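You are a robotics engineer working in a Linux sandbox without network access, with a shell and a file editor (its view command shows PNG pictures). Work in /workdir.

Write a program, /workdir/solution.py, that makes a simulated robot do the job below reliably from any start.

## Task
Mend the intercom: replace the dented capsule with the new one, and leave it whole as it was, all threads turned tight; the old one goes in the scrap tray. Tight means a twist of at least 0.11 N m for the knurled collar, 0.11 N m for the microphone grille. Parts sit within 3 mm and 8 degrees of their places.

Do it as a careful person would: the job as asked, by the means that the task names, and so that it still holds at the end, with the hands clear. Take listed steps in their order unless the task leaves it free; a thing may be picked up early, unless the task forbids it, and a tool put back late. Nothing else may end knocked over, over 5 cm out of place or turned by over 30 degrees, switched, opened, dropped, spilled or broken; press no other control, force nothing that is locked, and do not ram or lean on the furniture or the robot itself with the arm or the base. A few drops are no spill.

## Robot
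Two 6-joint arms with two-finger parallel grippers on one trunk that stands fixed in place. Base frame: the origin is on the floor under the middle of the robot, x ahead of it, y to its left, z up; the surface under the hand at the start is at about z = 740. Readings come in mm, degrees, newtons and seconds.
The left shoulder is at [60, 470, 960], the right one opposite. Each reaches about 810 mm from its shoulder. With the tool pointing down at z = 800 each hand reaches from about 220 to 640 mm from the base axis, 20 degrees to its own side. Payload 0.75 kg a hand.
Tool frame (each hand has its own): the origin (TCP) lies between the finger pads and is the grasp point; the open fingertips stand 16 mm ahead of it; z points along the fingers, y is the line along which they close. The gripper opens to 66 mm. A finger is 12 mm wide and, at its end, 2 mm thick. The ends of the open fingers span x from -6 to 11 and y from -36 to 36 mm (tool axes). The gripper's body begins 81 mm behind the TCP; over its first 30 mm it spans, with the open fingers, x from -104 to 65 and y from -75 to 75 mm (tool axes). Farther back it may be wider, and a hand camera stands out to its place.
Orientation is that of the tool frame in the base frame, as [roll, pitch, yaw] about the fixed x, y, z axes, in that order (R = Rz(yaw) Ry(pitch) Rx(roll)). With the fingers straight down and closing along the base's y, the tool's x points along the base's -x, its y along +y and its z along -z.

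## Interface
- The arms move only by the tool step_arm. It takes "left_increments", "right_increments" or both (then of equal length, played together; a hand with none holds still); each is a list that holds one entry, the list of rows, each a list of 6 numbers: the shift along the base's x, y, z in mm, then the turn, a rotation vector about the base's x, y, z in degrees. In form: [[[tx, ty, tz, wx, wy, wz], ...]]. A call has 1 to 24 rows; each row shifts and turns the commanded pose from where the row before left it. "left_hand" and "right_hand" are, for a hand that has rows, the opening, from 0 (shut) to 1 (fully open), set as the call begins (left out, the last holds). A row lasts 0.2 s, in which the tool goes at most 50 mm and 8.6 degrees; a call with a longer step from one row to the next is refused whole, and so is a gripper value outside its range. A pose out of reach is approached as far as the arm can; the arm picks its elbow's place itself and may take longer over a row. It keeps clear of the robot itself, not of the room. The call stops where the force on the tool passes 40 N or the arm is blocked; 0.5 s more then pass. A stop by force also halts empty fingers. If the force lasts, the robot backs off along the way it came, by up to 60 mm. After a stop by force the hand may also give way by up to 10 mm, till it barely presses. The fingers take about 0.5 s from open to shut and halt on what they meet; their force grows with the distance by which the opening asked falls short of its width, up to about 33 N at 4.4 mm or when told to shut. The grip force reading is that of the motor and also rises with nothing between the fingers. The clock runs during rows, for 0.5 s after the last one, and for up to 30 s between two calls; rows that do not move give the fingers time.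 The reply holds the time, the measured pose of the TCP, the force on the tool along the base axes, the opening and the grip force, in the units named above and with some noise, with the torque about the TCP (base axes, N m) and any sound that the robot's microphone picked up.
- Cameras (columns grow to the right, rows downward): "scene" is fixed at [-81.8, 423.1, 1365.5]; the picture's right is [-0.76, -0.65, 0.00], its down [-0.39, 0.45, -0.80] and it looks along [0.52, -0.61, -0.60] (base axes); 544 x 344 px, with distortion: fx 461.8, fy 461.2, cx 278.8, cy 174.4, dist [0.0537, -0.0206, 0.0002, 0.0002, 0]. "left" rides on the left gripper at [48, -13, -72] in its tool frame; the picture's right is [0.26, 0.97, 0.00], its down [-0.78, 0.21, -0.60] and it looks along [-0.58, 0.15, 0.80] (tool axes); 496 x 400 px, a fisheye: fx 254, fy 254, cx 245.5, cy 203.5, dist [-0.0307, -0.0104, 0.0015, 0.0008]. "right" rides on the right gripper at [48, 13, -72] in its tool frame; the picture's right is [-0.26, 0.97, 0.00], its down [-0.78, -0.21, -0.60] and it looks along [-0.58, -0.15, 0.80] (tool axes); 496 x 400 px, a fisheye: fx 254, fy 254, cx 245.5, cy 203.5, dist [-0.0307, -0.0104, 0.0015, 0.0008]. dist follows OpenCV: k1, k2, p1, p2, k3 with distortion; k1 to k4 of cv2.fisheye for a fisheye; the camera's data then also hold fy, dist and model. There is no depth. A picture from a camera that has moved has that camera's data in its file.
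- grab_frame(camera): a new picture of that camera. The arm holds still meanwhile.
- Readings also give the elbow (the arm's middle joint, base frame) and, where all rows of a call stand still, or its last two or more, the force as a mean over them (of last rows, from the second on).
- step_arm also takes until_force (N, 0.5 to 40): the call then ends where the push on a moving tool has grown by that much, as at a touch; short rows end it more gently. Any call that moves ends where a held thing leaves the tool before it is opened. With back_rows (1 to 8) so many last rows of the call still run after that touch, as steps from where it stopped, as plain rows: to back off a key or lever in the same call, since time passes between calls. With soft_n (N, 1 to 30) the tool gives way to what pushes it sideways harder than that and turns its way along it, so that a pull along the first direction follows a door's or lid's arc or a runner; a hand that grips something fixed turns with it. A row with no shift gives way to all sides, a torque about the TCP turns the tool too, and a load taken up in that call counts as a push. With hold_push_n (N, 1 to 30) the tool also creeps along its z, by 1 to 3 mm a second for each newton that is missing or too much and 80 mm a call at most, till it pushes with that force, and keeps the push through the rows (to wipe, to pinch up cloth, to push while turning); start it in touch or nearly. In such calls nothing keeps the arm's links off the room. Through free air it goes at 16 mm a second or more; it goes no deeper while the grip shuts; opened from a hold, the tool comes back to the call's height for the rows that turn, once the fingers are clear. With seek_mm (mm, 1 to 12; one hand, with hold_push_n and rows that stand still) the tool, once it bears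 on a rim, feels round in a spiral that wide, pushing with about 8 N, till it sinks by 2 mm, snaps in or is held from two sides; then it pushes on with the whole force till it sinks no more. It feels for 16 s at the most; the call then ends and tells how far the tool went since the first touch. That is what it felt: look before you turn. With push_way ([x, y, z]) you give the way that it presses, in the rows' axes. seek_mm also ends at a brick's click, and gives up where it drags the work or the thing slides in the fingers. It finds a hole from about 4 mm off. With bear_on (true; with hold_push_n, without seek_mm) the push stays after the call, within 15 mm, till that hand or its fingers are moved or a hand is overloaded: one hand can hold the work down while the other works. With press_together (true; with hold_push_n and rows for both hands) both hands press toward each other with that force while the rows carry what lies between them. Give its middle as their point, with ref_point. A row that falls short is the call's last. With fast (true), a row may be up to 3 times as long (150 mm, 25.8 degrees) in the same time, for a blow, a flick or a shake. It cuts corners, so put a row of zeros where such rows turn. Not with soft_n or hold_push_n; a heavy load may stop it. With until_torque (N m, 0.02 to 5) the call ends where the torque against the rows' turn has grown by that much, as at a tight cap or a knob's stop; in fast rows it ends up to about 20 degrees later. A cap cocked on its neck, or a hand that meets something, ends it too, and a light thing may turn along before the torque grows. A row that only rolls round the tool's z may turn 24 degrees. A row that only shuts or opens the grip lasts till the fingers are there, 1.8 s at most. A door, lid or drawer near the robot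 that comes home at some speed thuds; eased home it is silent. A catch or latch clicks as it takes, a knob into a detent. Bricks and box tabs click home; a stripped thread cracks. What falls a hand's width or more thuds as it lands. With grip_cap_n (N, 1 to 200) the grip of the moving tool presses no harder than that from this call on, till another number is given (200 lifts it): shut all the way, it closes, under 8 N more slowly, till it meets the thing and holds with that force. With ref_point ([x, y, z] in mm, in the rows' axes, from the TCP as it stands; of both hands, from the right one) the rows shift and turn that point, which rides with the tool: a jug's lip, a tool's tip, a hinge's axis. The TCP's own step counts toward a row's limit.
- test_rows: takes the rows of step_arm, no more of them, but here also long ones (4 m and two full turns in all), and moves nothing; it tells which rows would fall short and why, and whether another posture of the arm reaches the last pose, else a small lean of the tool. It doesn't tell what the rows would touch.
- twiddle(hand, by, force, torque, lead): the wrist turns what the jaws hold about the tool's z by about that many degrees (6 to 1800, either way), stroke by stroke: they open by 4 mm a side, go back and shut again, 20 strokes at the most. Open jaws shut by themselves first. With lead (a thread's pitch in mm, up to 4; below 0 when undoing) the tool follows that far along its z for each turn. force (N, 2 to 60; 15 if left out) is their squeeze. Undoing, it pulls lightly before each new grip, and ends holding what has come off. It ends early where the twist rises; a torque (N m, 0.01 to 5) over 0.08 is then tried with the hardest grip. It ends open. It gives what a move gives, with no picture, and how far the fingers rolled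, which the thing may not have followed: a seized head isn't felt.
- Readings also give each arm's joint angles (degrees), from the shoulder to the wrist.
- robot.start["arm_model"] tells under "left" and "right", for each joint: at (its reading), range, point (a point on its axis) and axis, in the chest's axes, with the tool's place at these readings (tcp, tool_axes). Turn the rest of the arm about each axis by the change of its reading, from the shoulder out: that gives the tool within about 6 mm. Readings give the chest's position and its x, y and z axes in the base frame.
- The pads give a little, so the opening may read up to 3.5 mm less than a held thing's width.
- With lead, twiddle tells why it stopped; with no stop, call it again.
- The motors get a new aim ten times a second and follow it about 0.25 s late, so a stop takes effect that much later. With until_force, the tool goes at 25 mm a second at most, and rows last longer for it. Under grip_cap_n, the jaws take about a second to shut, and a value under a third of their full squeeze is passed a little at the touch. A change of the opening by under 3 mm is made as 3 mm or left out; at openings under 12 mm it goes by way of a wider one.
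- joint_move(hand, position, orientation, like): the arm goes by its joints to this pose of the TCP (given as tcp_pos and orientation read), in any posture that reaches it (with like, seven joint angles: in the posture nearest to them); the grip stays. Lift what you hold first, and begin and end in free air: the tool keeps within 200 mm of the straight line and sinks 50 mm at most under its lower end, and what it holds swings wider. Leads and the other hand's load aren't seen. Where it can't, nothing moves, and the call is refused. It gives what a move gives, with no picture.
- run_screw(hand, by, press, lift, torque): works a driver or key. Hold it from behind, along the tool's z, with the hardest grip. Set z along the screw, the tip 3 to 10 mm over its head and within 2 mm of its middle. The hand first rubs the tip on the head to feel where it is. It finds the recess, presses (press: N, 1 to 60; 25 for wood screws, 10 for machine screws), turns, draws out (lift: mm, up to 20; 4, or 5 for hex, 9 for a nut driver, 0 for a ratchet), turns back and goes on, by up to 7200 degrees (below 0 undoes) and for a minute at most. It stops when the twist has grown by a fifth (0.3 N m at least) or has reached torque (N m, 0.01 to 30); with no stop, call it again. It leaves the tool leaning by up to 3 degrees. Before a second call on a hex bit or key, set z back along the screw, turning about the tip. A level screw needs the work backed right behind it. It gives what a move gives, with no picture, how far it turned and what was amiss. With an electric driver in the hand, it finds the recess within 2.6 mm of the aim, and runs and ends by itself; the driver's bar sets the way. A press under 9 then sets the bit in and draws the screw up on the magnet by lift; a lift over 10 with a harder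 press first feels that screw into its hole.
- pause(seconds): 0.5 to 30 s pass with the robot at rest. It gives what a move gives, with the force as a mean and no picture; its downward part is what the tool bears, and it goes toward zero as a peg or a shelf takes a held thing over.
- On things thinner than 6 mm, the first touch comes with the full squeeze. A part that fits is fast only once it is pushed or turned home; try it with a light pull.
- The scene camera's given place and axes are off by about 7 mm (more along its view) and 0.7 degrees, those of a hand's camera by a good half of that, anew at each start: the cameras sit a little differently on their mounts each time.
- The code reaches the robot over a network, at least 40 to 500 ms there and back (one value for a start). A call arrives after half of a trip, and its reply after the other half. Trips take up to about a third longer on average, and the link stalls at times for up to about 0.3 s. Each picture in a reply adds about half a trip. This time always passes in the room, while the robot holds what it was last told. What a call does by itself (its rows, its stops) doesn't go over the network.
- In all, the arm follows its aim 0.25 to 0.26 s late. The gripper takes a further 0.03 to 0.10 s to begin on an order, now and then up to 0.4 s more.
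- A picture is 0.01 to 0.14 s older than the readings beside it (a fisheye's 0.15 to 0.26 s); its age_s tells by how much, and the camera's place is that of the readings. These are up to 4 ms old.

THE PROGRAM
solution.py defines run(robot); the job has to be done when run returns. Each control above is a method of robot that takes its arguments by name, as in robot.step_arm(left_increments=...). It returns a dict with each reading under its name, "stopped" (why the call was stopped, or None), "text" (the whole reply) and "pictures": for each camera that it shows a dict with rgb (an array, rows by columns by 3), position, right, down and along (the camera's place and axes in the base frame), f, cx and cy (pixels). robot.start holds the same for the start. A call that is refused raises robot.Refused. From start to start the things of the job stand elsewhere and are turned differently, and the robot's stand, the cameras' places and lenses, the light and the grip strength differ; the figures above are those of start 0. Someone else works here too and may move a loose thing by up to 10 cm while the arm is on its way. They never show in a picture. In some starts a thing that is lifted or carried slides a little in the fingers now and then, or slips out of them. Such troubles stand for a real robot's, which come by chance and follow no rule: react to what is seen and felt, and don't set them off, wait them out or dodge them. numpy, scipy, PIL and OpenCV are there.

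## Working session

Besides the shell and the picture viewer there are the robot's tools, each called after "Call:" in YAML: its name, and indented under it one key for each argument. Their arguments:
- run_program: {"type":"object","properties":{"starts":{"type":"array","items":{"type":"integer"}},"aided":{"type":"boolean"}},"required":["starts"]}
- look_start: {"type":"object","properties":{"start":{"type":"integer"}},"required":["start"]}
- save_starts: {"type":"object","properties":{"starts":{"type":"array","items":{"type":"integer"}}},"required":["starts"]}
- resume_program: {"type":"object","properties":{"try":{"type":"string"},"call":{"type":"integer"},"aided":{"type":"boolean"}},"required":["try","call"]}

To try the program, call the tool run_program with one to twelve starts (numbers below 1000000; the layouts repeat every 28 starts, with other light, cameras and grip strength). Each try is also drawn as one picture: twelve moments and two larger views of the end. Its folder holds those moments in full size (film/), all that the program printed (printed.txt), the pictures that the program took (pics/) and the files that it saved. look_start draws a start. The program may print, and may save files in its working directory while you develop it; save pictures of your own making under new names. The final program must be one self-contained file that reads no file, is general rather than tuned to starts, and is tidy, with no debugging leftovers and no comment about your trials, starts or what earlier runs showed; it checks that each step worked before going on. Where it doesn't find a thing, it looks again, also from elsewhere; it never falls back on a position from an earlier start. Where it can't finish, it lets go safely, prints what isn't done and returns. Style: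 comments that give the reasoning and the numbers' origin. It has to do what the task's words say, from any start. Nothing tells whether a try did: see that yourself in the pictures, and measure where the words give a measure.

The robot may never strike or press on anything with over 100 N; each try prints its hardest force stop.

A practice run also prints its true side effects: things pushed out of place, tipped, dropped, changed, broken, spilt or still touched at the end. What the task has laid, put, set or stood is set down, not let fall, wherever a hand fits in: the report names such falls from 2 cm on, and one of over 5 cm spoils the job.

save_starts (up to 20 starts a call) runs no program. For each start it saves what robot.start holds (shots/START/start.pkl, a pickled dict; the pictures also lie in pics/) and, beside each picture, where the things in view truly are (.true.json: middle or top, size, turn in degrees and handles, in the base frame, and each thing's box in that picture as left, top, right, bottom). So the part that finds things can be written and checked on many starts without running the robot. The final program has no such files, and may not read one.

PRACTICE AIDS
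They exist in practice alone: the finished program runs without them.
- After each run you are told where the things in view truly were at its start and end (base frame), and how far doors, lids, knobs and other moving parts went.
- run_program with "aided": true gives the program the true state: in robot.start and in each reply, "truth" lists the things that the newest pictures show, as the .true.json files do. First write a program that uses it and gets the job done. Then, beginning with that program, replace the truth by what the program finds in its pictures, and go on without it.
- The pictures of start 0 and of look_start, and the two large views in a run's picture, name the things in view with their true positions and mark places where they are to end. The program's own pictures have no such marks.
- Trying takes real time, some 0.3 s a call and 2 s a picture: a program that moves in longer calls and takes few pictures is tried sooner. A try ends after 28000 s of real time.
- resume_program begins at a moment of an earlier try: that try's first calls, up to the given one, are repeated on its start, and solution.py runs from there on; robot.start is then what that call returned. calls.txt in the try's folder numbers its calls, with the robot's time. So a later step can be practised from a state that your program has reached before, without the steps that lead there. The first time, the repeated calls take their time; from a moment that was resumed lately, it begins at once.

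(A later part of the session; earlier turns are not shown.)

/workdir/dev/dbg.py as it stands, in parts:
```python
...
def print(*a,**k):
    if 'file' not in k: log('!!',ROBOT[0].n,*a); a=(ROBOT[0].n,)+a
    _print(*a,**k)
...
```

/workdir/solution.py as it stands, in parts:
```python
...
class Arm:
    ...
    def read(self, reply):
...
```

```bash
cd /workdir; cat dev/p60_job.py
```

```text
# ---------------------------------------------------------------- the job

TABLE = 740.        # the table's height as the task gives it; the microphone's foot then tells it better
WORK = 562.         # the farthest from the shoulder at which an upright tool can rise over the microphone
FAR = 700.          # the farthest at which a hand that leans by 30 degrees sets a thing in the tray
NECK = 50.          # the height at which the stand itself is taken
TRIES = 8           # of each step
CREEP = 4.5         # the pads creep down under a push; on the collar, 7 mm would bring them onto the stand
TIGHT = 0.21        # N m over the running twist: 0.11 is asked, and the wrist's friction varies by 0.06


class Job(Hand):
    """The steps of the repair."""

    def __init__(self, robot):
        super().__init__(robot)
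        # Besides a step that fails and a call that is refused, an odd picture may break the geometry down.
        self.mishaps = Trouble, robot.Refused, ValueError, LookupError
        self.views = self.home = None       # the survey's pictures; the microphone's own place and turn
        self.tight = {COLLAR, GRILLE}
        self.turned = dict.fromkeys(self.tight, 720.)       # degrees by which each is screwed on: two turns when tight

    def survey(self):
        """Finds the microphone, measures the arm against it, and maps the table."""
        arm = self.arm
        self.idle.sync()
        self.idle.rest()
        arm.wake()
        views, found, stack = [], [], BARE + [(GRILLE, GRILLE.seat)]
        # From 270 mm up, the first three pictures cover the table; the others are for a second try.
        for count, place in enumerate(((370, -400), (370, -170), (310, 10), (430, -250), (280, -250), (250, 0))):
            arm.go([*place, TABLE + 270], DOWN)
            views.append(arm.look())
            found += [body for body in find_mic(views[-1], stack, TABLE) if body.match > 0.7]
            if found and count >= 2:
                break
        else:
            raise Trouble('the microphone is nowhere to be seen')
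        self.foot = max(found, key=lambda body: body.match).foot
        self.measure_arm()
        self.map_table(views)
        self.home = self.foot, self.button()

    def measure_arm(self):
        """Measures slack and lean. The microphone stands upright, so what lean it seems to have is the tool's."""
        arm = self.arm
        self.look_down(self.foot, 200)
        arm.measure_slack()
        for height, radius in ((200, 35), (160, 8), (150, 3)):
            view = self.look_down(self.foot, height)
            seen = self.see(view, self.mic(), radius, 3.)
            fix, p = swing(seen.axis, UP), view.tool[1]
            arm.tilt = turn(UP * arm.bearing(p)).T @ turn_of(fix @ arm.lean(p))
            self.foot = p + fix @ (seen.foot - p)

    def map_table(self, views):
        """Places the survey pictures anew, now that the lean is known, and finds the flat things."""
        arm, errors, weights = self.arm, [], []
        views = [arm.placed(view) for view in views]
        # The bearing at which they show the microphone tells how far the tool is turned about the vertical.
        for view in views:
            seen, p = search(view, self.mic(), 25, tilt=1), view.tool[1]
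            if seen.match > 0.6:
                shown = view.on_plane(view.project(seen.foot), self.foot)
                errors.append(wrap(heading(self.foot - p) - heading(shown - p)))
                weights.append(norm(flat(self.foot - p)) ** 2)
        arm.tilt = turn_of(turn(UP * np.dot(errors, weights) / (sum(weights) + 60 ** 2)) @ turn(arm.tilt))
        self.views = [arm.placed(view) for view in views]
        self.table = Table(self.views, self.foot)
        self.tray = find_slab(self.views, 'red', (120, 90), self.table.z + 12)[1:]

    def button(self):
        """The bearing of the stand's button, which tells how the stand is turned."""
        for yaw in (0, 120, -120):
            view = self.look_down(self.foot, 160, yaw)
            bearing = button_bearing(view, self.see_mic(view, 15).foot)
            if bearing is not None:
                return bearing
        raise Trouble('the button of the microphone is not to be seen')

    def find_new(self):
        """The new capsule is on its green board or beside it. It gets righted before anything is opened."""
        if NEW not in self.loose and not self.held:
            self.locate(NEW, find_slab(self.views, 'green', (80, 80), self.table.z + 8)[1])
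        self.stand_up(NEW)

    # ------------------------------------------------------------ at the microphone

    def close_on_mic(self, height, x, R, backs):
        return self.close_in(self.mic(), height, x, R, lambda view, _, radius: self.see_mic(view, radius), backs)

    def drag(self, goal, degrees=0.):
        """Slides and turns the closed microphone, held by its neck: that is too low to tip it, and loosens nothing."""
        arm = self.arm
        far = max(self.foot, goal, key=lambda p: norm(p - arm.shoulder))
        poses = [(lean, pose(arm.bearing(far), -lean)) for lean in range(0, 41, 5)]
        _, R = self.choose([(lean, (far + NECK * UP - PAD * R[:, 2], R)) for lean, R in poses], OPEN, STAND)
        arm.grip(OPEN)
        self.close_on_mic(NECK + 0., 3, R, (110, 70, 35, 0))
        self.touched = True
        arm.grip(0, 6)
        arm.grip(0)
        arm.go(arm.p + flat(goal - self.foot), turn(UP * np.clip(degrees, -90, 90)) @ arm.R, pace=3, spin=4, learn=0.)
        self.foot = flat(goal) + UP * self.foot[2]
        arm.relax()
        arm.grip(OPEN)
        arm.go(arm.p - 100 * arm.R[:, 2], pace=8)
        self.see_mic(self.look_down(self.foot, 170), 20)

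    def draw_near(self):
        """Brings a microphone that stands too far out within reach; it is put back in the end."""
        for _ in range(3):
            out = flat(self.foot - self.arm.shoulder)
            if norm(out) < WORK:
                return
            self.drag(self.foot - unit(out) * (norm(out) - WORK + 12))
        raise Trouble('the microphone stays out of reach')

    def put_back(self):
        for _ in range(4):
            turned = wrap(self.home[1] - self.button())
            if norm(flat(self.home[0] - self.foot)) < 15 and abs(turned) < 12:
                return
            self.drag(self.home[0], turned)
        raise Trouble('the microphone does not stay where it stood')

    def grasp(self, part, roll=0., near=False, up=0.):
        """Takes hold of a part on the stand, up mm over its seat, with the last joint at this angle."""
        arm = self.arm
        arm.grip(part.opening)
        if near:
            arm.roll(roll - arm.q[5])
        mic = self.close_on_mic(part.seat + up + part.grip, part.x, pose(arm.bearing(self.foot) - roll),
                                (0,) if near else (max(50, part.height - part.grip + 30), 12, 0))
        stack = [(OLD, 0), (RING, RING.seat - OLD.seat)] if part is OLD else part
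        self.touched = True
        self.shut(part, Body(stack, mic.at(part.seat + up)))

    def parted(self, view, start):
        """Whether the hand has risen from the stand since the TCP was at `start`, and not taken it along.

        Friction in the joints hides the microphone's weight, so the picture has to tell.
        """
        risen, others = self.arm.p - start, [self.held.moved(*view.tool)]
        seen = max((search(view, self.mic().moved(np.eye(3), share * risen), 3, tilt=2, others=others)
                    for share in (0, 0.5, 1)), key=lambda body: body.support)
        self.note = risen[2], seen.foot[2] - self.foot[2], seen.support
        return seen.foot[2] - self.foot[2] < min(risen[2] - 3.5, 3)     # heights are seen to 2 mm from here

    def lift_off(self, start):
        """Lifts the held part clear if it is free. At `start`, the TCP had it on a stand that stood on the table."""
        arm, on = self.arm, self.on
        arm.go(start + 11 * UP, pace=2, learn=0.)
        for degrees in (-12, 12):       # a twist frees what only binds by friction
            arm.rock(degrees * UP, arm.aim[0] + arm.aim[1] @ self.held.foot)
        self.check_grip()
        self.on = [part for part in on if part not in dict(self.held.stack)]
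        if self.parted(arm.look(), start):
            # Pads that slide up the part feign a gap, so the stand is looked at once more from higher up.
            arm.go(flat(start) + UP * (self.foot[2] + self.mic().height + 12 + self.held.foot[2]), pace=5)
            view = arm.look()
            self.check_held(view)
            if self.parted(view, start):
                self.see_mic(view, 4)
                return True
        self.on = on
        arm.go(start, pace=2, learn=0.)
        return False

    def loosen(self):
        """Undoes a tight thread. The stand alone holds only about 0.2 N m on the mat; pressing on it adds to that."""
        arm = self.arm
        start = arm.p, arm.R_read
        for load in (10, 18, 26):
            arm.push(-load, start)
            arm.roll(-60)
            if self.twist(4) > -0.14 or arm.p[2] < start[0][2] - CREEP:
                break
        arm.push(0, start)

    def unscrew(self, part):
        """Turns it off in strokes, and tries a lift after each once the thread should be at its end."""
        arm = self.arm
        for stroke in range(8):
            self.grasp(part, ROLL, stroke > 0)
            if part in self.tight:
                self.loosen()
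                self.tight.remove(part)
            arm.roll(-ROLL - arm.q[5])
            self.turned[part] = max(self.turned[part] - 2 * ROLL, 0)
            if not self.turned[part] and self.lift_off(arm.p):
                return
            self.let_go(0)
        self.tight.add(part)        # the stand has turned along
        raise Trouble(f'the {part.name} does not come off')

    def pull(self):
        """Works the old capsule loose by rocking it. A pull alone would lift the whole microphone.

        The rocking bears on the rim of the stand's foot, so that has to stay on the table. A pull of
        4 N helps, but is near the stand's weight and may lift it, so only the first round has one.
        """
        arm = self.arm
        self.grasp(OLD)
        p, R = arm.p, arm.R
        arm.push(4)
        for size in (2, 3, 4, 5, 6):
            axis, pivot, now = R[:, 0], arm.aim[0] - 26 * UP, 0
            for goal in (size, -size) * 3:
                if 'pop' not in arm.heard:
                    arm.rock(axis * (goal - now), pivot)
                    now = goal
            arm.rock(axis * -now, pivot)
            if 'pop' in arm.heard:
                break
            arm.go(p, R, pace=2, learn=0.)
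        if not self.lift_off(p):
            raise Trouble('the dented capsule does not come out')

    def take_off(self, part):
        """The ring comes off on the old capsule, where it keeps its shape and is easy to take again."""
        if part in self.on:
            if part is OLD:
                self.pull()
            elif part is FILTER:
                self.grasp(part)
                if not self.lift_off(self.arm.p):
                    raise Trouble('the pop filter does not come off')
            else:
                self.unscrew(part)
        if self.held:
            self.set_down()

    def lower_on(self, part, aside):
        """Centres the held part over the stand by sight, but for `aside`, and lowers it; tells if it got home."""
        arm, top = self.arm, self.mic().height

        def over(height):
            return self.foot + aside + UP * height - R @ self.held.foot

        for gap in (25, 10, 3, 3):
            R = pose(arm.bearing(self.foot), -self.held_lean())
            if gap > 20:
                self.travel(over(top + gap), R)
            else:
                arm.settle(over(top + gap), R, 1.2 if gap > 5 else 0.5, self.held.foot)
            view = arm.look()
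            self.check_held(view)
            if not self.held_well(15):
                raise Trouble(f'the {part.name} has shifted in the fingers')
            self.see_mic(view, 22 if gap > 20 else 3)
        self.touched = True
        # The tool strays by 2 mm or more on a long way down, so it is centred again just over the close fit.
        if part.entry < top - 2 and self.work_down(over(part.entry + 3), R):
            arm.settle(over(part.entry + 3), R, 0.5, self.held.foot)
        # Heights at a touch are good to about 1 mm.
        return self.work_down(over(part.seat + part.thread + 1.8), R, 4.3 if part.shut else 8)

    def work_down(self, p, R, beyond=0.):
        """Lowers the held part to a place, and on till it touches, by so many mm at most; tells if it got there.

        Where it catches on a rim, it is stirred under a light push, each time in a wider circle.
        """
        arm = self.arm
        for radius in (0.5, 2.5, 4, None):
            touched = arm.feel(p - UP * beyond, R, 2.)
            self.note = 'short', arm.p[2] - p[2] + 1.8
            if touched and radius and arm.p[2] > p[2]:
                arm.push(-5, (p, arm.lean(p).T @ R))
                arm.stir(radius)
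                self.note = 'stirred', arm.p[2] - p[2] + 1.8
            self.check_grip()
            if not touched or arm.p[2] < p[2]:
                return True
        return False

    def press_home(self):
        """Presses harder step by step till the capsule snaps in. The robot itself stops at 40 N."""
        arm = self.arm
        # Pads that hold its 26 mm flange, not its 20 mm body, would meet the socket before it is home.
        if self.held and (arm.width > 22.5 or self.tries):
            self.let_go(0)
        if not self.held:
            self.grasp(NEW, up=2)
        start = arm.p, arm.R_read
        for force in range(10, 43, 4):
            if arm.push(-force, start) or 'snap' in arm.heard:
                break
        arm.relax()
        # Without the sound, a light pull has to tell.
        if 'snap' not in arm.heard and self.lift_off(arm.p):
            raise Trouble('the new capsule does not snap in')

    def put_on(self, part):
        """Sets a part on the stand and looks whether it sits in its place."""
        arm = self.arm
        if part not in self.on:
            if part is RING and self.holding is not RING and RING not in self.loose:
                self.stand_up(OLD)
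                self.pick(RING, OLD)
            else:
                self.fetch(part)
            # Where sight is off by a little, it is so each time: later tries aim 1 mm to each side.
            for aside in (0 * X, 0 * X, X, Y, -X, -Y):
                if self.lower_on(part, aside):
                    break
                arm.go(flat(arm.p) + UP * (self.foot[2] + self.mic().height + 12 + self.held.foot[2]), pace=5, learn=0.)
            else:
                raise Trouble(f'the {part.name} does not go on')
            self.on.append(part)
        if part is NEW:
            self.press_home()
        for _ in range(3):
            if self.held:
                self.let_go()
            up = self.seat_gap(part)
            if part is RING or up < part.thread + 3:       # the collar takes the ring along to its seat
                return
            self.grasp(part, up=up)
            arm.feel(arm.p - UP * (up + 3), arm.R)
        raise Trouble(f'the {part.name} does not sit in its place')

    def seat_gap(self, part):
        view = self.look_down(self.foot, self.mic().height + 30)
        self.see_mic(view, 6)
        up = self.sitting(view, part)
        if up is None:
            self.on.remove(part)
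            self.loose[part] = self.on_table(Body(part, self.foot))
            raise Lost(part)
        return up

    def twist(self, count):
        """The torque against tightening, as a mean: one reading has a noise of 0.025 N m."""
        readings = [self.arm.torque[2]]
        for _ in range(count - 1):
            self.arm.send([self.arm.aim])
            readings.append(self.arm.torque[2])
        return float(np.mean(readings))

    def tighten(self, part):
        """Screws it down in steps, reading the twist after each.

        Once it is seated, the twist rises over 20 to 40 degrees, and then the thread is at its end.
        """
        arm, running, firm = self.arm, [], 0
        for stroke in range(10):
            # Pads on the corners of its facets slip onto the flats and sink; they are then best where they are.
            self.grasp(part, arm.q[5] if stroke and arm.q[5] < ROLL - 60 else -ROLL, stroke > 0)
            step, lowest = 15., arm.p[2] - CREEP
            arm.push(-14)       # keeps the stand from turning along below 0.4 N m
            while arm.q[5] < ROLL and arm.p[2] > lowest:
                arm.roll(step)
                self.turned[part] += step
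                self.check_grip()
                base = np.clip(np.median(running or [0.05]), 0, 0.08)
                twist = self.twist(1)
                if twist > base + 0.08:
                    twist = self.twist(6)
                else:
                    running.append(twist)
                # If the stand slides after all, the twist stays level; 0.16 N m is then enough.
                firm = firm + step if twist > base + 0.16 else 0
                if twist > base + TIGHT or firm > 35:
                    self.tight.add(part)
                    self.let_go()
                    return
                step = float(np.clip((base + TIGHT - twist) / 0.012, 4, 15))
            self.let_go(0)
        raise Trouble(f'the {part.name} does not get tight')

    def screw_on(self, part):
        """A thread that gets tight in under half of its two turns has gone on cocked."""
        if part not in self.on:
            self.turned[part] = 0.
            self.tight.discard(part)
        self.put_on(part)
        if part not in self.tight:
            self.tighten(part)
        if self.turned[part] < 360:
            self.take_off(part)
            raise Trouble(f'the {part.name} went on cocked')
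        self.seat_gap(part)

    # ------------------------------------------------------------ the scrap tray

    def reaching(self, arm, spot, most):
        """Ways to set the held part on a spot, as (cost, pose), with the hand leaning out by so much at most."""
        turns = [(off, lean) for off in (-60, -30, -15, 0, 15, 30, 60) for lean in range(0, most + 1, 10)]
        return [(lean + abs(off) / 5, (self.resting_at(spot, R), R))
                for off, lean in turns for R in [pose(arm.bearing(spot) + off, -lean)]]

    def over_tray(self):
        """A pose that sets the held capsule on the tray's floor, which is 4 mm thick."""
        middle, yaw = self.tray
        options = [(cost + 1.5 * norm([x, y]), way) for x in (-20, 0, 20) for y in (-10, 0, 10)
                   for cost, way in self.reaching(self.arm, middle + turn(UP * yaw) @ [x, y, -8], 40)]
        return self.choose(options, OLD.opening)

    def pass_on(self):
        """Sets the old capsule down where the other hand has room for it, and goes on with that one."""
        arm, options = self.arm, []
        if self.held or norm(flat(self.loose[OLD].middle - self.idle.shoulder)) > WORK:
            if not self.held:
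                self.stand_up(OLD)
                self.pick(OLD, wanted=-15)      # then it is upright enough with the hand leaning by 0 to 30 degrees
            spots = self.spots(30, FAR - 20)
            for spot in spots[np.argsort(np.linalg.norm(spots - self.idle.shoulder, axis=1))][:150:3]:
                taking = min(cost + self.crowding(*way, OLD.opening, arm=self.idle)
                             for cost, way in self.reaching(self.idle, spot, 30))
                options += [(cost + taking + 3 * angle(way[1] @ self.held.axis, UP), way)
                            for cost, way in self.reaching(arm, spot, 30)]
            self.lower_at(*self.choose(options, OLD.opening), 14)
            self.loose[OLD] = self.on_table(self.let_go())
        self.clear()
        arm.rest()
        self.arm, self.idle = self.idle, arm
        self.arm.wake()
        self.measure_arm()
        self.review(OLD)

    def see_tray(self, view):
        share, *tray = find_slab([view], 'red', (120, 90), self.table.z + 12)
        self.note = 'tray', share, tray[0] - self.tray[0]
        if share > 0.4:     # it scores about 0.9 in plain view, the button or a drawing under 0.2
            self.tray = tray
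        return share > 0.4

    def in_tray(self, point):
        return bool((np.abs((point - self.tray[0]) @ turn(UP * self.tray[1]))[:2] < (55, 40)).all())

    def scrap(self):
        if norm(flat(self.tray[0] - self.arm.shoulder)) > max(FAR, norm(flat(self.tray[0] - self.idle.shoulder))):
            self.pass_on()
        if not any(self.see_tray(self.look_down(self.tray[0] + [x, y, 0], 220))
                   for x, y in ((0, 0), (0, -120), (0, 120), (-120, 0))):
            raise Trouble('the scrap tray is nowhere to be seen')
        if not self.held:
            if self.in_tray(self.loose[OLD].middle):
                return
            self.pick(OLD)
        # A leaning tool is read differently, so the tray is measured once more from that pose.
        p, R = self.over_tray()
        self.travel(p - 70 * R[:, 2] + 30 * UP, R)
        if not self.see_tray(self.arm.look()):
            raise Trouble('the scrap tray is not where it was')
        self.lower_at(*self.over_tray(), 16)
        self.loose[OLD] = self.let_go(60)
        found = find(self.arm.look(), OLD, self.table.z + 4, self.in_tray)
        self.note = 'scrapped', *[x for b in found[:1] for x in (b.middle, b.match)]
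        if not found or found[0].match < MATCH:
            raise Trouble('the dented capsule is not to be seen in the tray')

    # ------------------------------------------------------------ the whole

    def steps(self):
        return ([('survey the table', self.survey), ('find the new capsule', self.find_new),
                 ('bring the microphone within reach', self.draw_near)]
                + [(f'take off the {part.name}', partial(self.take_off, part))
                   for part in (GRILLE, FILTER, COLLAR, OLD)]
                + [(f'put on the {part.name}', partial(self.screw_on if part.thread else self.put_on, part))
                   for part in (NEW, RING, COLLAR, FILTER, GRILLE)]
                + [('leave the microphone in its place', self.put_back), ('scrap the dented capsule', self.scrap)])

    def clear(self):
        """Lets go of what is fast on the stand, and lifts the hand over everything."""
        arm = self.arm
        arm.sag, arm.slack = arm.usual
        arm.relax()
        if self.holding in self.on:
            self.let_go(0)
        if self.held:
            self.rise(6, learn=0.)
            with suppress(Lost):
                self.check_held(arm.look())
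        if not self.held and arm.width < 35:
            arm.grip(45)
        self.rise(6, learn=0.)

    def next_parts(self):
        """The parts that fit on the stand as it is now; one that has slipped may have fallen there."""
        return [part for layer in STACKING[len(self.on):][:1] for part in layer]

    def find_again(self):
        """Finds the microphone; if someone else has moved it, its new place is the one to leave it in."""
        stacks = [self.mic().stack] + [self.mic().stack + [(part, part.seat)] for part in self.next_parts()]
        for offset in ((0, 0), (0, -110), (0, 110), (-110, 0), (110, 0)):
            view = self.look_down(self.foot + [*offset, 0], 210)
            found = [body for stack in stacks for body in find_mic(view, stack, self.table.z) if body.match > 0.6]
            if found:
                foot, self.foot = self.foot, max(found, key=lambda body: body.match).foot
                if norm(self.foot - foot) > 20 and not self.touched:
                    self.home = self.foot, self.button()
                return
        raise Trouble('the microphone is nowhere to be seen')

    def book_if_on(self, view, part):
        """Books a loose part as being on the stand, if the picture shows it there."""
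        before, self.on = self.on, self.on + [shape for shape, _ in self.loose[part].stack]
        with suppress(Lost):
            self.see_mic(view, 15)
            if self.sitting(view, part) is not None:
                del self.loose[part]
                return True
        self.on = before
        return False

    def take_stock(self):
        """After a mishap, looks where everything is."""
        self.clear()
        self.arm.sync()
        self.find_again()
        if self.held:
            return
        view = self.look_down(self.foot, 140, 60 * (self.tries % 3 - 1))
        if not any(self.book_if_on(view, part) for part in self.next_parts() if part in self.loose):
            self.see_mic(view, 15)
        for part in list(self.loose):
            self.review(part)

    def attempt(self, step):
        """Each step starts from whatever state it finds, so it can be tried again after a mishap."""
        for self.tries in range(TRIES):
            try:
                if self.tries and self.table:
                    self.take_stock()
                return step()
            except self.mishaps as trouble:
                if self.tries == TRIES - 1:
                    raise
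                print(f'Trying again, since {trouble}.')

    def withdraw(self):
        """Sets down what is still held, and leaves the hand over everything."""
        self.clear()
        if self.held:
            self.set_down()
            self.clear()


def run(robot):
    job = Job(robot)
    steps = job.steps()
    try:
        while steps:
            job.attempt(steps[0][1])
            del steps[0]
        print('The intercom is mended.')
    except job.mishaps as trouble:
        print(f'Giving up, since {trouble}. Not done: {"; ".join(name for name, _ in steps)}.')
    try:
        if job.table:
            job.attempt(job.withdraw)
    except job.mishaps as trouble:
        print(f'The hand could not be withdrawn, since {trouble}.')
```

```bash
cd /workdir; sed -n 205,275p dev/p20_shape.py; python3 -c "import ast;ast.parse(open('solution.py').read());print('ok')"; tail -5 solution.py
```

```text
    circle = np.c_[np.cos(a), np.sin(a)] @ body.axes()[:2] * body.stack[0][0].mouth
    pixels = view.project(body.foot + circle)
    contrast = view.edges(pixels, unit(view.project(body.foot + 1.01 * circle) - pixels), 1.5, 1)[1]
    return float(np.percentile(contrast, 35))


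def resting(stack, table):
    """The ways in which a body can rest on the table: upright, on its head, and on its side. A ring has no head."""
    def laid(axis):
        return Body(stack, UP * (table - Body(stack, 0 * UP, axis).lowest()), axis)

    ends = [UP] if laid(UP).height < laid(UP).radius / 2 else [UP, -UP]
    side = min((turn([0, t, 0]) @ UP for t in range(80, 110)), key=lambda axis: laid(axis).middle[2])
    return [laid(axis) for axis in ends + [turn(UP * yaw) @ side for yaw in range(0, 360, 20)]]


def find(view, stack, table, allowed, others=(), high=6.):
    """Looks for a body on the table, or so high over it, starting from the patches of its colours; best fit first."""
    poses, tries, seeds = resting(stack, table), [], []
    size = view.f[0] * poses[0].radius / (view.t[2] - table)        # px, roughly
    for colour in list(poses[0].stack[0][0].paint)[:2]:
        patch = cv2.GaussianBlur(view.likeness(colour), (0, 0), 0.3 * size)
        rows, columns = np.nonzero((patch == ndimage.maximum_filter(patch, int(2 * size))) & (patch > 0.08))
        pixels = np.c_[columns, rows][np.argsort(-patch[rows, columns])]
        pixels = pixels[view.rays(pixels)[:, 2] < -0.5]
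        seeds += [pixel for pixel in pixels if allowed(view.on_plane(pixel, poses[0].middle))][:4]
    for pixel in seeds:
        for pose in poses:
            body = pose.moved(np.eye(3), view.on_plane(pixel, pose.middle) - pose.middle)
            pace = 2 * norm(body.middle - view.t) / view.f[0]
            steps = int(0.6 * max(body.radius, body.height) / pace) + 1
            tries += slide(view, body, [(pace * a, steps) for a in np.eye(3)[:2]], others, 1)
    tries.sort(key=lambda t: -t[0])
    found = [search(view, body, 3, 8, 10, (2, 2, 10), others)
             for way in (1, 0, -1) for _, body in [t for t in tries if round(t[1].axis[2]) == way][:3]]
    for body in found:
        # The stand is blue, and black in its own shade, so in front of it these two colours tell nothing.
        behind = view.on_plane(view.project([body.middle]), UP * table)
        if any(other.hides(behind, view.t)[0] for other in others):
            coat = [patch for patch in body.coat(view, others) if patch[0] not in ('blue', 'black')]
            body.match = float(np.sqrt(body.support * painted(view, coat)))
        gap = body.lowest() - table
        body.match -= 0.015 * max(-gap - 8, gap - high, 0)      # it must not float
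        # Head and foot have much the same outline. A mouth tells them apart; else upright is likelier.
        if body.axis[2] < -0.5 and body.stack[0][0].mouth:
            body.match += np.interp(gaping(view, body), (0, 0.05, 0.4), (-0.2, 0.03, 0.2))
        elif body.axis[2] < -0.5:
            body.match -= 0.05
    return sorted(found, key=lambda body: -body.match)


ok
    try:
        if job.table:
            job.attempt(job.withdraw)
    except job.mishaps as trouble:
        print(f'The hand could not be withdrawn, since {trouble}.')
```

Call:
run_program:
  starts: [275,276,277,278,279,280,281,282,283,284,285,286]

```text
start 275: the program ran to its end; ended at 1768 s after 989 calls; force stops 0; side effects: none; picture: runs/085_start275/film.png
truly, at the start (base frame, mm): intercom microphone middle [460.0, -42.0, 778.0], turned -112.0 degrees; new capsule middle [435.0, -236.0, 763.0], turned -37.0 degrees; microphone grille middle [460.0, -42.0, 831.0], turned -112.0 degrees; scrap tray top [472.0, 158.0, 744.0], turned -107.0 degrees; scrap tray middle [472.0, 158.0, 751.0], turned -107.0 degrees; capsule board middle [419.0, -265.0, 748.0], turned -78.0 degrees; intercom leaflet middle [663.0, -25.0, 873.0], turned -92.0 degrees; t-shirt middle [598.0, 405.0, 751.0], its own corners (two of the hem, then the upper outer ends) [[755.0, 451.0, 749.0], [755.0, 359.0, 750.0], [653.0, 305.0, 750.0], [653.0, 506.0, 750.0]], the middle of its top edge [781.0, 405.0, 742.0], 29% lying open
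truly, at the end (base frame, mm): intercom microphone middle [459.0, -49.0, 778.0], turned -115.0 degrees; microphone grille middle [459.0, -49.0, 831.0], turned 48.0 degrees; dented capsule middle [468.0, 162.0, 759.0], turned -106.0 degrees; scrap tray top [472.0, 158.0, 744.0], turned -107.0 degrees; scrap tray middle [472.0, 158.0, 751.0], turned -107.0 degrees; intercom leaflet middle [663.0, -25.0, 873.0], turned -92.0 degrees; t-shirt middle [598.0, 405.0, 751.0], its own corners (two of the hem, then the upper outer ends) [[755.0, 451.0, 749.0], [755.0, 359.0, 750.0], [653.0, 305.0, 750.0], [653.0, 506.0, 750.0]], the middle of its top edge [781.0, 405.0, 742.0], 29% lying open; capsule board middle [418.0, -265.0, 748.0], turned -79.0 degrees
The intercom is mended.

start 276: the program ran to its end; ended at 1422 s after 986 calls; force stops 0; side effects: none; picture: runs/085_start276/film.png
truly, at the start (base frame, mm): intercom microphone middle [325.0, -116.0, 778.0], turned -129.0 degrees; new capsule middle [397.0, -287.0, 752.0], turned -148.0 degrees; microphone grille middle [325.0, -116.0, 831.0], turned -129.0 degrees; scrap tray top [389.0, 59.0, 744.0], turned -108.0 degrees; scrap tray middle [389.0, 59.0, 751.0], turned -108.0 degrees; capsule board middle [394.0, -363.0, 748.0], turned -85.0 degrees; t-shirt middle [548.0, 305.0, 751.0], its own corners (two of the hem, then the upper outer ends) [[705.0, 351.0, 749.0], [705.0, 259.0, 750.0], [603.0, 205.0, 750.0], [603.0, 406.0, 750.0]], the middle of its top edge [731.0, 305.0, 742.0], 29% lying open; intercom leaflet middle [601.0, -175.0, 873.0], turned -87.0 degrees
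truly, at the end (base frame, mm): intercom microphone middle [325.0, -117.0, 778.0], turned -129.0 degrees; new capsule middle [325.0, -117.0, 825.0], turned 141.0 degrees; microphone grille middle [325.0, -117.0, 831.0], turned -72.0 degrees; dented capsule middle [395.0, 66.0, 759.0], turned -126.0 degrees; scrap tray top [389.0, 59.0, 744.0], turned -108.0 degrees; scrap tray middle [389.0, 59.0, 751.0], turned -108.0 degrees; intercom leaflet middle [601.0, -175.0, 873.0], turned -87.0 degrees; t-shirt middle [548.0, 305.0, 751.0], its own corners (two of the hem, then the upper outer ends) [[705.0, 351.0, 749.0], [705.0, 259.0, 750.0], [603.0, 205.0, 750.0], [603.0, 406.0, 750.0]], the middle of its top edge [731.0, 305.0, 742.0], 29% lying open; capsule board middle [394.0, -363.0, 748.0], turned -85.0 degrees
The intercom is mended.

start 277: the program ran to its end; ended at 1414 s after 1067 calls; force stops 0; side effects: none; picture: runs/085_start277/film.png
truly, at the start (base frame, mm): intercom microphone middle [382.0, -225.0, 778.0], turned -54.0 degrees; new capsule middle [363.0, -384.0, 752.0], turned -97.0 degrees; microphone grille middle [382.0, -225.0, 831.0], turned -54.0 degrees; scrap tray top [365.0, -41.0, 744.0], turned -86.0 degrees; scrap tray middle [365.0, -41.0, 751.0], turned -86.0 degrees; capsule board middle [431.0, -406.0, 748.0], turned -99.0 degrees; intercom leaflet middle [619.0, -180.0, 873.0], turned -84.0 degrees; t-shirt middle [548.0, 255.0, 751.0], its own corners (two of the hem, then the upper outer ends) [[705.0, 301.0, 749.0], [705.0, 209.0, 750.0], [603.0, 155.0, 750.0], [603.0, 356.0, 750.0]], the middle of its top edge [731.0, 255.0, 742.0], 29% lying open
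truly, at the end (base frame, mm): intercom microphone middle [381.0, -225.0, 778.0], turned -53.0 degrees; new capsule middle [381.0, -225.0, 825.0], turned 51.0 degrees; microphone grille middle [381.0, -225.0, 831.0], turned 23.0 degrees; dented capsule middle [364.0, -41.0, 759.0], turned -36.0 degrees; scrap tray top [365.0, -41.0, 744.0], turned -86.0 degrees; scrap tray middle [365.0, -41.0, 751.0], turned -86.0 degrees; intercom leaflet middle [619.0, -180.0, 873.0], turned -84.0 degrees; t-shirt middle [548.0, 255.0, 751.0], its own corners (two of the hem, then the upper outer ends) [[705.0, 301.0, 749.0], [705.0, 209.0, 750.0], [603.0, 155.0, 750.0], [603.0, 356.0, 750.0]], the middle of its top edge [731.0, 255.0, 742.0], 29% lying open; capsule board middle [431.0, -406.0, 748.0], turned -99.0 degrees
Trying again, since the pop filter is not where it was.
The intercom is mended.

start 278: the program ran to its end; ended at 1662 s after 1021 calls; force stops 0; side effects: none; picture: runs/085_start278/film.png
truly, at the start (base frame, mm): intercom microphone middle [347.0, 4.0, 778.0], turned -168.0 degrees; new capsule middle [392.0, -170.0, 763.0], turned 8.0 degrees; microphone grille middle [347.0, 4.0, 831.0], turned -168.0 degrees; scrap tray top [375.0, 229.0, 744.0], turned -105.0 degrees; scrap tray middle [375.0, 229.0, 751.0], turned -105.0 degrees; capsule board middle [425.0, -202.0, 748.0], turned -88.0 degrees; intercom leaflet middle [611.0, -88.0, 873.0], turned -96.0 degrees; t-shirt middle [548.0, 455.0, 751.0], its own corners (two of the hem, then the upper outer ends) [[705.0, 501.0, 749.0], [705.0, 409.0, 750.0], [603.0, 355.0, 750.0], [603.0, 556.0, 750.0]], the middle of its top edge [731.0, 455.0, 742.0], 29% lying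 open
truly, at the end (base frame, mm): intercom microphone middle [346.0, -1.0, 778.0], turned -170.0 degrees; microphone grille middle [346.0, -1.0, 831.0], turned -99.0 degrees; dented capsule middle [370.0, 232.0, 759.0], turned -154.0 degrees; scrap tray top [375.0, 229.0, 744.0], turned -105.0 degrees; scrap tray middle [375.0, 229.0, 751.0], turned -105.0 degrees; t-shirt middle [548.0, 455.0, 751.0], its own corners (two of the hem, then the upper outer ends) [[705.0, 501.0, 749.0], [705.0, 409.0, 750.0], [603.0, 355.0, 750.0], [603.0, 556.0, 750.0]], the middle of its top edge [731.0, 455.0, 742.0], 29% lying open; intercom leaflet middle [611.0, -88.0, 873.0], turned -96.0 degrees; capsule board middle [426.0, -202.0, 748.0], turned -88.0 degrees
Trying again, since the arm was stopped on its way.
The intercom is mended.

start 279: the program ran to its end; ended at 1517 s after 981 calls; force stops 0; side effects: none; picture: runs/085_start279/film.png
truly, at the start (base frame, mm): intercom microphone middle [360.0, -211.0, 778.0], turned -12.0 degrees; new capsule middle [395.0, -360.0, 763.0], turned 140.0 degrees; microphone grille middle [360.0, -211.0, 831.0], turned -12.0 degrees; scrap tray top [380.0, 18.0, 744.0], turned -103.0 degrees; scrap tray middle [380.0, 18.0, 751.0], turned -103.0 degrees; capsule board middle [424.0, -361.0, 748.0], turned -111.0 degrees; intercom leaflet middle [629.0, -87.0, 873.0], turned -84.0 degrees
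truly, at the end (base frame, mm): intercom microphone middle [358.0, -209.0, 778.0], turned -9.0 degrees; new capsule middle [358.0, -209.0, 825.0], turned -2.0 degrees; microphone grille middle [358.0, -209.0, 831.0], turned -85.0 degrees; dented capsule middle [382.0, 17.0, 759.0], turned 160.0 degrees; scrap tray top [380.0, 18.0, 744.0], turned -103.0 degrees; scrap tray middle [380.0, 18.0, 751.0], turned -103.0 degrees; intercom leaflet middle [629.0, -87.0, 873.0], turned -84.0 degrees; t-shirt middle [548.0, 305.0, 751.0], its own corners (two of the hem, then the upper outer ends) [[705.0, 351.0, 749.0], [705.0, 259.0, 750.0], [603.0, 205.0, 750.0], [603.0, 406.0, 750.0]], the middle of its top edge [731.0, 305.0, 742.0], 29% lying open; capsule board middle [424.0, -362.0, 748.0], turned -111.0 degrees
Trying again, since the arm was stopped on its way.
The intercom is mended.

start 280: the program ran to its end; ended at 1414 s after 933 calls; force stops 0; side effects: none; picture: runs/085_start280/film.png
truly, at the start (base frame, mm): intercom microphone middle [346.0, -49.0, 778.0], turned -62.0 degrees; new capsule middle [436.0, -285.0, 763.0], turned -135.0 degrees; microphone grille middle [346.0, -49.0, 831.0], turned -62.0 degrees; scrap tray top [438.0, 122.0, 744.0], turned -115.0 degrees; scrap tray middle [438.0, 122.0, 751.0], turned -115.0 degrees; capsule board middle [421.0, -257.0, 748.0], turned -81.0 degrees; intercom leaflet middle [638.0, -56.0, 873.0], turned -92.0 degrees
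truly, at the end (base frame, mm): intercom microphone middle [345.0, -52.0, 778.0], turned -59.0 degrees; microphone grille middle [345.0, -52.0, 831.0], turned -26.0 degrees; dented capsule middle [439.0, 127.0, 759.0], turned -76.0 degrees; scrap tray top [438.0, 122.0, 744.0], turned -115.0 degrees; scrap tray middle [438.0, 122.0, 751.0], turned -115.0 degrees; intercom leaflet middle [638.0, -56.0, 873.0], turned -92.0 degrees; t-shirt middle [598.0, 405.0, 751.0], its own corners (two of the hem, then the upper outer ends) [[755.0, 450.0, 749.0], [755.0, 358.0, 750.0], [653.0, 305.0, 750.0], [653.0, 506.0, 750.0]], the middle of its top edge [781.0, 405.0, 742.0], 29% lying open; capsule board middle [420.0, -256.0, 748.0], turned -81.0 degrees
Trying again, since the pop filter does not come off.
The intercom is mended.

start 281: the program ran to its end; ended at 1192 s after 846 calls; force stops 0; side effects: none; picture: runs/085_start281/film.png
truly, at the start (base frame, mm): intercom microphone middle [366.0, -116.0, 778.0], turned -90.0 degrees; new capsule middle [405.0, -291.0, 764.0], turned 58.0 degrees; microphone grille middle [366.0, -116.0, 831.0], turned -90.0 degrees; scrap tray top [431.0, 114.0, 744.0], turned -68.0 degrees; scrap tray middle [431.0, 114.0, 751.0], turned -68.0 degrees; capsule board middle [411.0, -267.0, 748.0], turned -102.0 degrees; intercom leaflet middle [675.0, -35.0, 873.0], turned -103.0 degrees
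truly, at the end (base frame, mm): intercom microphone middle [367.0, -117.0, 778.0], turned -90.0 degrees; new capsule middle [367.0, -117.0, 825.0], turned 80.0 degrees; microphone grille middle [367.0, -117.0, 831.0], turned -37.0 degrees; dented capsule middle [421.0, 97.0, 756.0], turned -16.0 degrees; scrap tray top [432.0, 114.0, 744.0], turned -68.0 degrees; scrap tray middle [432.0, 114.0, 751.0], turned -68.0 degrees; intercom leaflet middle [675.0, -35.0, 873.0], turned -103.0 degrees; capsule board middle [411.0, -267.0, 748.0], turned -102.0 degrees; t-shirt middle [598.0, 405.0, 751.0], its own corners (two of the hem, then the upper outer ends) [[755.0, 450.0, 749.0], [755.0, 358.0, 750.0], [653.0, 305.0, 750.0], [653.0, 506.0, 750.0]], the middle of its top edge [781.0, 405.0, 742.0], 29% lying open
The intercom is mended.

start 282: the program ran to its end; ended at 1576 s after 959 calls; force stops 0; side effects: none; picture: runs/085_start282/film.png
truly, at the start (base frame, mm): intercom microphone middle [323.0, -152.0, 778.0], turned -114.0 degrees; new capsule middle [387.0, -310.0, 763.0], turned -118.0 degrees; microphone grille middle [323.0, -152.0, 831.0], turned -114.0 degrees; scrap tray top [368.0, 77.0, 744.0], turned -74.0 degrees; scrap tray middle [368.0, 77.0, 751.0], turned -74.0 degrees; capsule board middle [415.0, -342.0, 748.0], turned -81.0 degrees; intercom leaflet middle [623.0, -176.0, 873.0], turned -79.0 degrees; t-shirt middle [548.0, 305.0, 751.0], its own corners (two of the hem, then the upper outer ends) [[705.0, 351.0, 749.0], [705.0, 259.0, 750.0], [603.0, 205.0, 750.0], [603.0, 406.0, 750.0]], the middle of its top edge [731.0, 305.0, 742.0], 29% lying open
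truly, at the end (base frame, mm): intercom microphone middle [321.0, -157.0, 778.0], turned -111.0 degrees; new capsule middle [321.0, -157.0, 825.0], turned -84.0 degrees; microphone grille middle [321.0, -157.0, 831.0], turned -58.0 degrees; dented capsule middle [371.0, 85.0, 759.0], turned -45.0 degrees; scrap tray top [369.0, 78.0, 744.0], turned -74.0 degrees; scrap tray middle [369.0, 78.0, 751.0], turned -74.0 degrees; t-shirt middle [548.0, 305.0, 751.0], its own corners (two of the hem, then the upper outer ends) [[705.0, 351.0, 749.0], [705.0, 259.0, 750.0], [603.0, 205.0, 750.0], [603.0, 406.0, 750.0]], the middle of its top edge [731.0, 305.0, 742.0], 29% lying open; intercom leaflet middle [623.0, -176.0, 873.0], turned -79.0 degrees; capsule board middle [416.0, -343.0, 748.0], turned -81.0 degrees
Trying again, since the arm was stopped on its way.
The intercom is mended.

start 283: the program ran to its end; ended at 1248 s after 839 calls; force stops 0; side effects: none; picture: runs/085_start283/film.png
truly, at the start (base frame, mm): intercom microphone middle [353.0, -125.0, 778.0], turned -112.0 degrees; new capsule middle [449.0, -303.0, 763.0], turned 119.0 degrees; microphone grille middle [353.0, -125.0, 831.0], turned -112.0 degrees; scrap tray top [433.0, 108.0, 744.0], turned -87.0 degrees; scrap tray middle [433.0, 108.0, 751.0], turned -87.0 degrees; capsule board middle [406.0, -295.0, 748.0], turned -64.0 degrees; intercom leaflet middle [621.0, -153.0, 873.0], turned -86.0 degrees
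truly, at the end (base frame, mm): intercom microphone middle [354.0, -126.0, 778.0], turned -113.0 degrees; new capsule middle [354.0, -126.0, 825.0], turned 158.0 degrees; microphone grille middle [354.0, -126.0, 831.0], turned -27.0 degrees; dented capsule middle [425.0, 100.0, 756.0], turned -54.0 degrees; scrap tray top [432.0, 108.0, 744.0], turned -87.0 degrees; scrap tray middle [432.0, 108.0, 751.0], turned -87.0 degrees; intercom leaflet middle [621.0, -153.0, 873.0], turned -86.0 degrees; t-shirt middle [548.0, 355.0, 751.0], its own corners (two of the hem, then the upper outer ends) [[705.0, 401.0, 749.0], [705.0, 309.0, 750.0], [603.0, 255.0, 750.0], [603.0, 456.0, 750.0]], the middle of its top edge [731.0, 355.0, 742.0], 29% lying open; capsule board middle [405.0, -295.0, 748.0], turned -64.0 degrees
The intercom is mended.

start 284: the program ran to its end; ended at 1313 s after 908 calls; force stops 0; side effects: none; picture: runs/085_start284/film.png
truly, at the start (base frame, mm): intercom microphone middle [388.0, -207.0, 778.0], turned -109.0 degrees; new capsule middle [372.0, -431.0, 752.0], turned 176.0 degrees; microphone grille middle [388.0, -207.0, 831.0], turned -109.0 degrees; scrap tray top [414.0, 4.0, 744.0], turned -117.0 degrees; scrap tray middle [414.0, 4.0, 751.0], turned -117.0 degrees; intercom leaflet middle [621.0, -125.0, 873.0], turned -85.0 degrees; capsule board middle [402.0, -359.0, 748.0], turned -99.0 degrees; t-shirt middle [548.0, 305.0, 751.0], its own corners (two of the hem, then the upper outer ends) [[705.0, 350.0, 749.0], [705.0, 258.0, 750.0], [603.0, 205.0, 750.0], [603.0, 406.0, 750.0]], the middle of its top edge [731.0, 305.0, 742.0], 29% lying open
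truly, at the end (base frame, mm): intercom microphone middle [388.0, -208.0, 778.0], turned -110.0 degrees; new capsule middle [388.0, -208.0, 825.0], turned -39.0 degrees; microphone grille middle [388.0, -208.0, 831.0], turned -25.0 degrees; dented capsule middle [418.0, 3.0, 759.0], turned -94.0 degrees; scrap tray top [415.0, 5.0, 744.0], turned -117.0 degrees; scrap tray middle [415.0, 5.0, 751.0], turned -117.0 degrees; intercom leaflet middle [621.0, -125.0, 873.0], turned -85.0 degrees; t-shirt middle [548.0, 305.0, 751.0], its own corners (two of the hem, then the upper outer ends) [[705.0, 350.0, 749.0], [705.0, 258.0, 750.0], [603.0, 205.0, 750.0], [603.0, 406.0, 750.0]], the middle of its top edge [731.0, 305.0, 742.0], 29% lying open; capsule board middle [402.0, -359.0, 748.0], turned -99.0 degrees
The intercom is mended.

start 285: the program ran to its end; ended at 2017 s after 1085 calls; force stops 0; side effects: none; picture: runs/085_start285/film.png
truly, at the start (base frame, mm): intercom microphone middle [362.0, -67.0, 778.0], turned -66.0 degrees; new capsule middle [533.0, -323.0, 752.0], turned 55.0 degrees; microphone grille middle [362.0, -67.0, 831.0], turned -66.0 degrees; scrap tray top [428.0, 132.0, 744.0], turned -100.0 degrees; scrap tray middle [428.0, 132.0, 751.0], turned -100.0 degrees; capsule board middle [458.0, -310.0, 748.0], turned -95.0 degrees; intercom leaflet middle [647.0, -157.0, 873.0], turned -91.0 degrees; t-shirt middle [598.0, 355.0, 751.0], its own corners (two of the hem, then the upper outer ends) [[755.0, 400.0, 749.0], [755.0, 308.0, 750.0], [653.0, 255.0, 750.0], [653.0, 456.0, 750.0]], the middle of its top edge [781.0, 355.0, 742.0], 29% lying open
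truly, at the end (base frame, mm): intercom microphone middle [362.0, -69.0, 778.0], turned -64.0 degrees; microphone grille middle [362.0, -69.0, 831.0], turned -17.0 degrees; dented capsule middle [426.0, 135.0, 759.0], turned -67.0 degrees; scrap tray top [428.0, 133.0, 744.0], turned -100.0 degrees; scrap tray middle [428.0, 133.0, 751.0], turned -100.0 degrees; t-shirt middle [598.0, 355.0, 751.0], its own corners (two of the hem, then the upper outer ends) [[755.0, 400.0, 749.0], [755.0, 308.0, 750.0], [653.0, 255.0, 750.0], [653.0, 456.0, 750.0]], the middle of its top edge [781.0, 355.0, 742.0], 29% lying open; intercom leaflet middle [647.0, -157.0, 873.0], turned -91.0 degrees; capsule board middle [458.0, -310.0, 748.0], turned -95.0 degrees
The intercom is mended.

start 286: the program ran to its end; ended at 1978 s after 1132 calls; force stops 0; side effects: none; picture: runs/085_start286/film.png
truly, at the start (base frame, mm): intercom microphone middle [334.0, -69.0, 778.0], turned -96.0 degrees; new capsule middle [375.0, -189.0, 752.0], turned 1.0 degrees; microphone grille middle [334.0, -69.0, 831.0], turned -96.0 degrees; scrap tray top [371.0, 122.0, 744.0], turned -83.0 degrees; scrap tray middle [371.0, 122.0, 751.0], turned -83.0 degrees; capsule board middle [397.0, -263.0, 748.0], turned -79.0 degrees; intercom leaflet middle [614.0, -12.0, 873.0], turned -99.0 degrees; t-shirt middle [548.0, 405.0, 751.0], its own corners (two of the hem, then the upper outer ends) [[705.0, 450.0, 749.0], [705.0, 358.0, 750.0], [603.0, 305.0, 750.0], [603.0, 506.0, 750.0]], the middle of its top edge [731.0, 405.0, 742.0], 29% lying open
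truly, at the end (base frame, mm): intercom microphone middle [333.0, -70.0, 778.0], turned -96.0 degrees; new capsule middle [333.0, -70.0, 825.0], turned 71.0 degrees; microphone grille middle [333.0, -70.0, 831.0], turned 173.0 degrees; dented capsule middle [366.0, 106.0, 756.0], turned 8.0 degrees; scrap tray top [371.0, 122.0, 744.0], turned -83.0 degrees; scrap tray middle [371.0, 122.0, 751.0], turned -83.0 degrees; intercom leaflet middle [614.0, -12.0, 873.0], turned -99.0 degrees; t-shirt middle [548.0, 405.0, 751.0], its own corners (two of the hem, then the upper outer ends) [[705.0, 450.0, 749.0], [705.0, 358.0, 750.0], [603.0, 305.0, 750.0], [603.0, 506.0, 750.0]], the middle of its top edge [731.0, 405.0, 742.0], 29% lying open; capsule board middle [397.0, -263.0, 748.0], turned -79.0 degrees
The intercom is mended.
```

```bash
cd /workdir; cmp solution.py final_085.py && echo same; ls runs/085_start278 runs/085_start278/film; ls runs/085_start278/pics | wc -l; for s in 275 276 277 278 279 280 281 282 283 284 285 286; do echo "== $s"; cat runs/085_start$s/printed.txt | tail -4; done; head -30 runs/085_start278/calls.txt
```

```text
same
runs/085_start278:
calls.txt
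film
film.png
pics
printed.txt
solution.py

runs/085_start278/film:
00_0s.png
01_48s.png
02_107s.png
03_153s.png
04_252s.png
05_395s.png
06_608s.png
07_796s.png
08_981s.png
09_1148s.png
10_1413s.png
11_1662s.png
286
== 275
The intercom is mended.
== 276
The intercom is mended.
== 277
Trying again, since the pop filter is not where it was.
The intercom is mended.
== 278
Trying again, since the arm was stopped on its way.
The intercom is mended.
== 279
Trying again, since the arm was stopped on its way.
The intercom is mended.
== 280
Trying again, since the pop filter does not come off.
The intercom is mended.
== 281
The intercom is mended.
== 282
Trying again, since the arm was stopped on its way.
The intercom is mended.
== 283
The intercom is mended.
== 284
The intercom is mended.
== 285
The intercom is mended.
== 286
The intercom is mended.
1 0.9 s joint_move
2 2.3 s step_arm
3 5.7 s step_arm
4 6.9 s joint_move
5 7.9 s step_arm
6 11.7 s step_arm
7 12.0 s grab_frame
8 15.3 s step_arm
9 15.6 s grab_frame
10 20.0 s step_arm
11 20.2 s grab_frame
12 24.8 s step_arm
13 26.4 s step_arm
14 26.6 s grab_frame
15 29.2 s step_arm
16 31.8 s step_arm
17 34.5 s step_arm
18 37.0 s step_arm
19 39.6 s step_arm
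20 42.1 s step_arm
21 44.0 s step_arm
22 44.2 s grab_frame
23 48.0 s step_arm
24 48.2 s grab_frame
25 51.2 s step_arm
26 51.4 s grab_frame
27 57.9 s step_arm
28 58.1 s grab_frame
29 65.0 s step_arm
30 66.8 s step_arm
```

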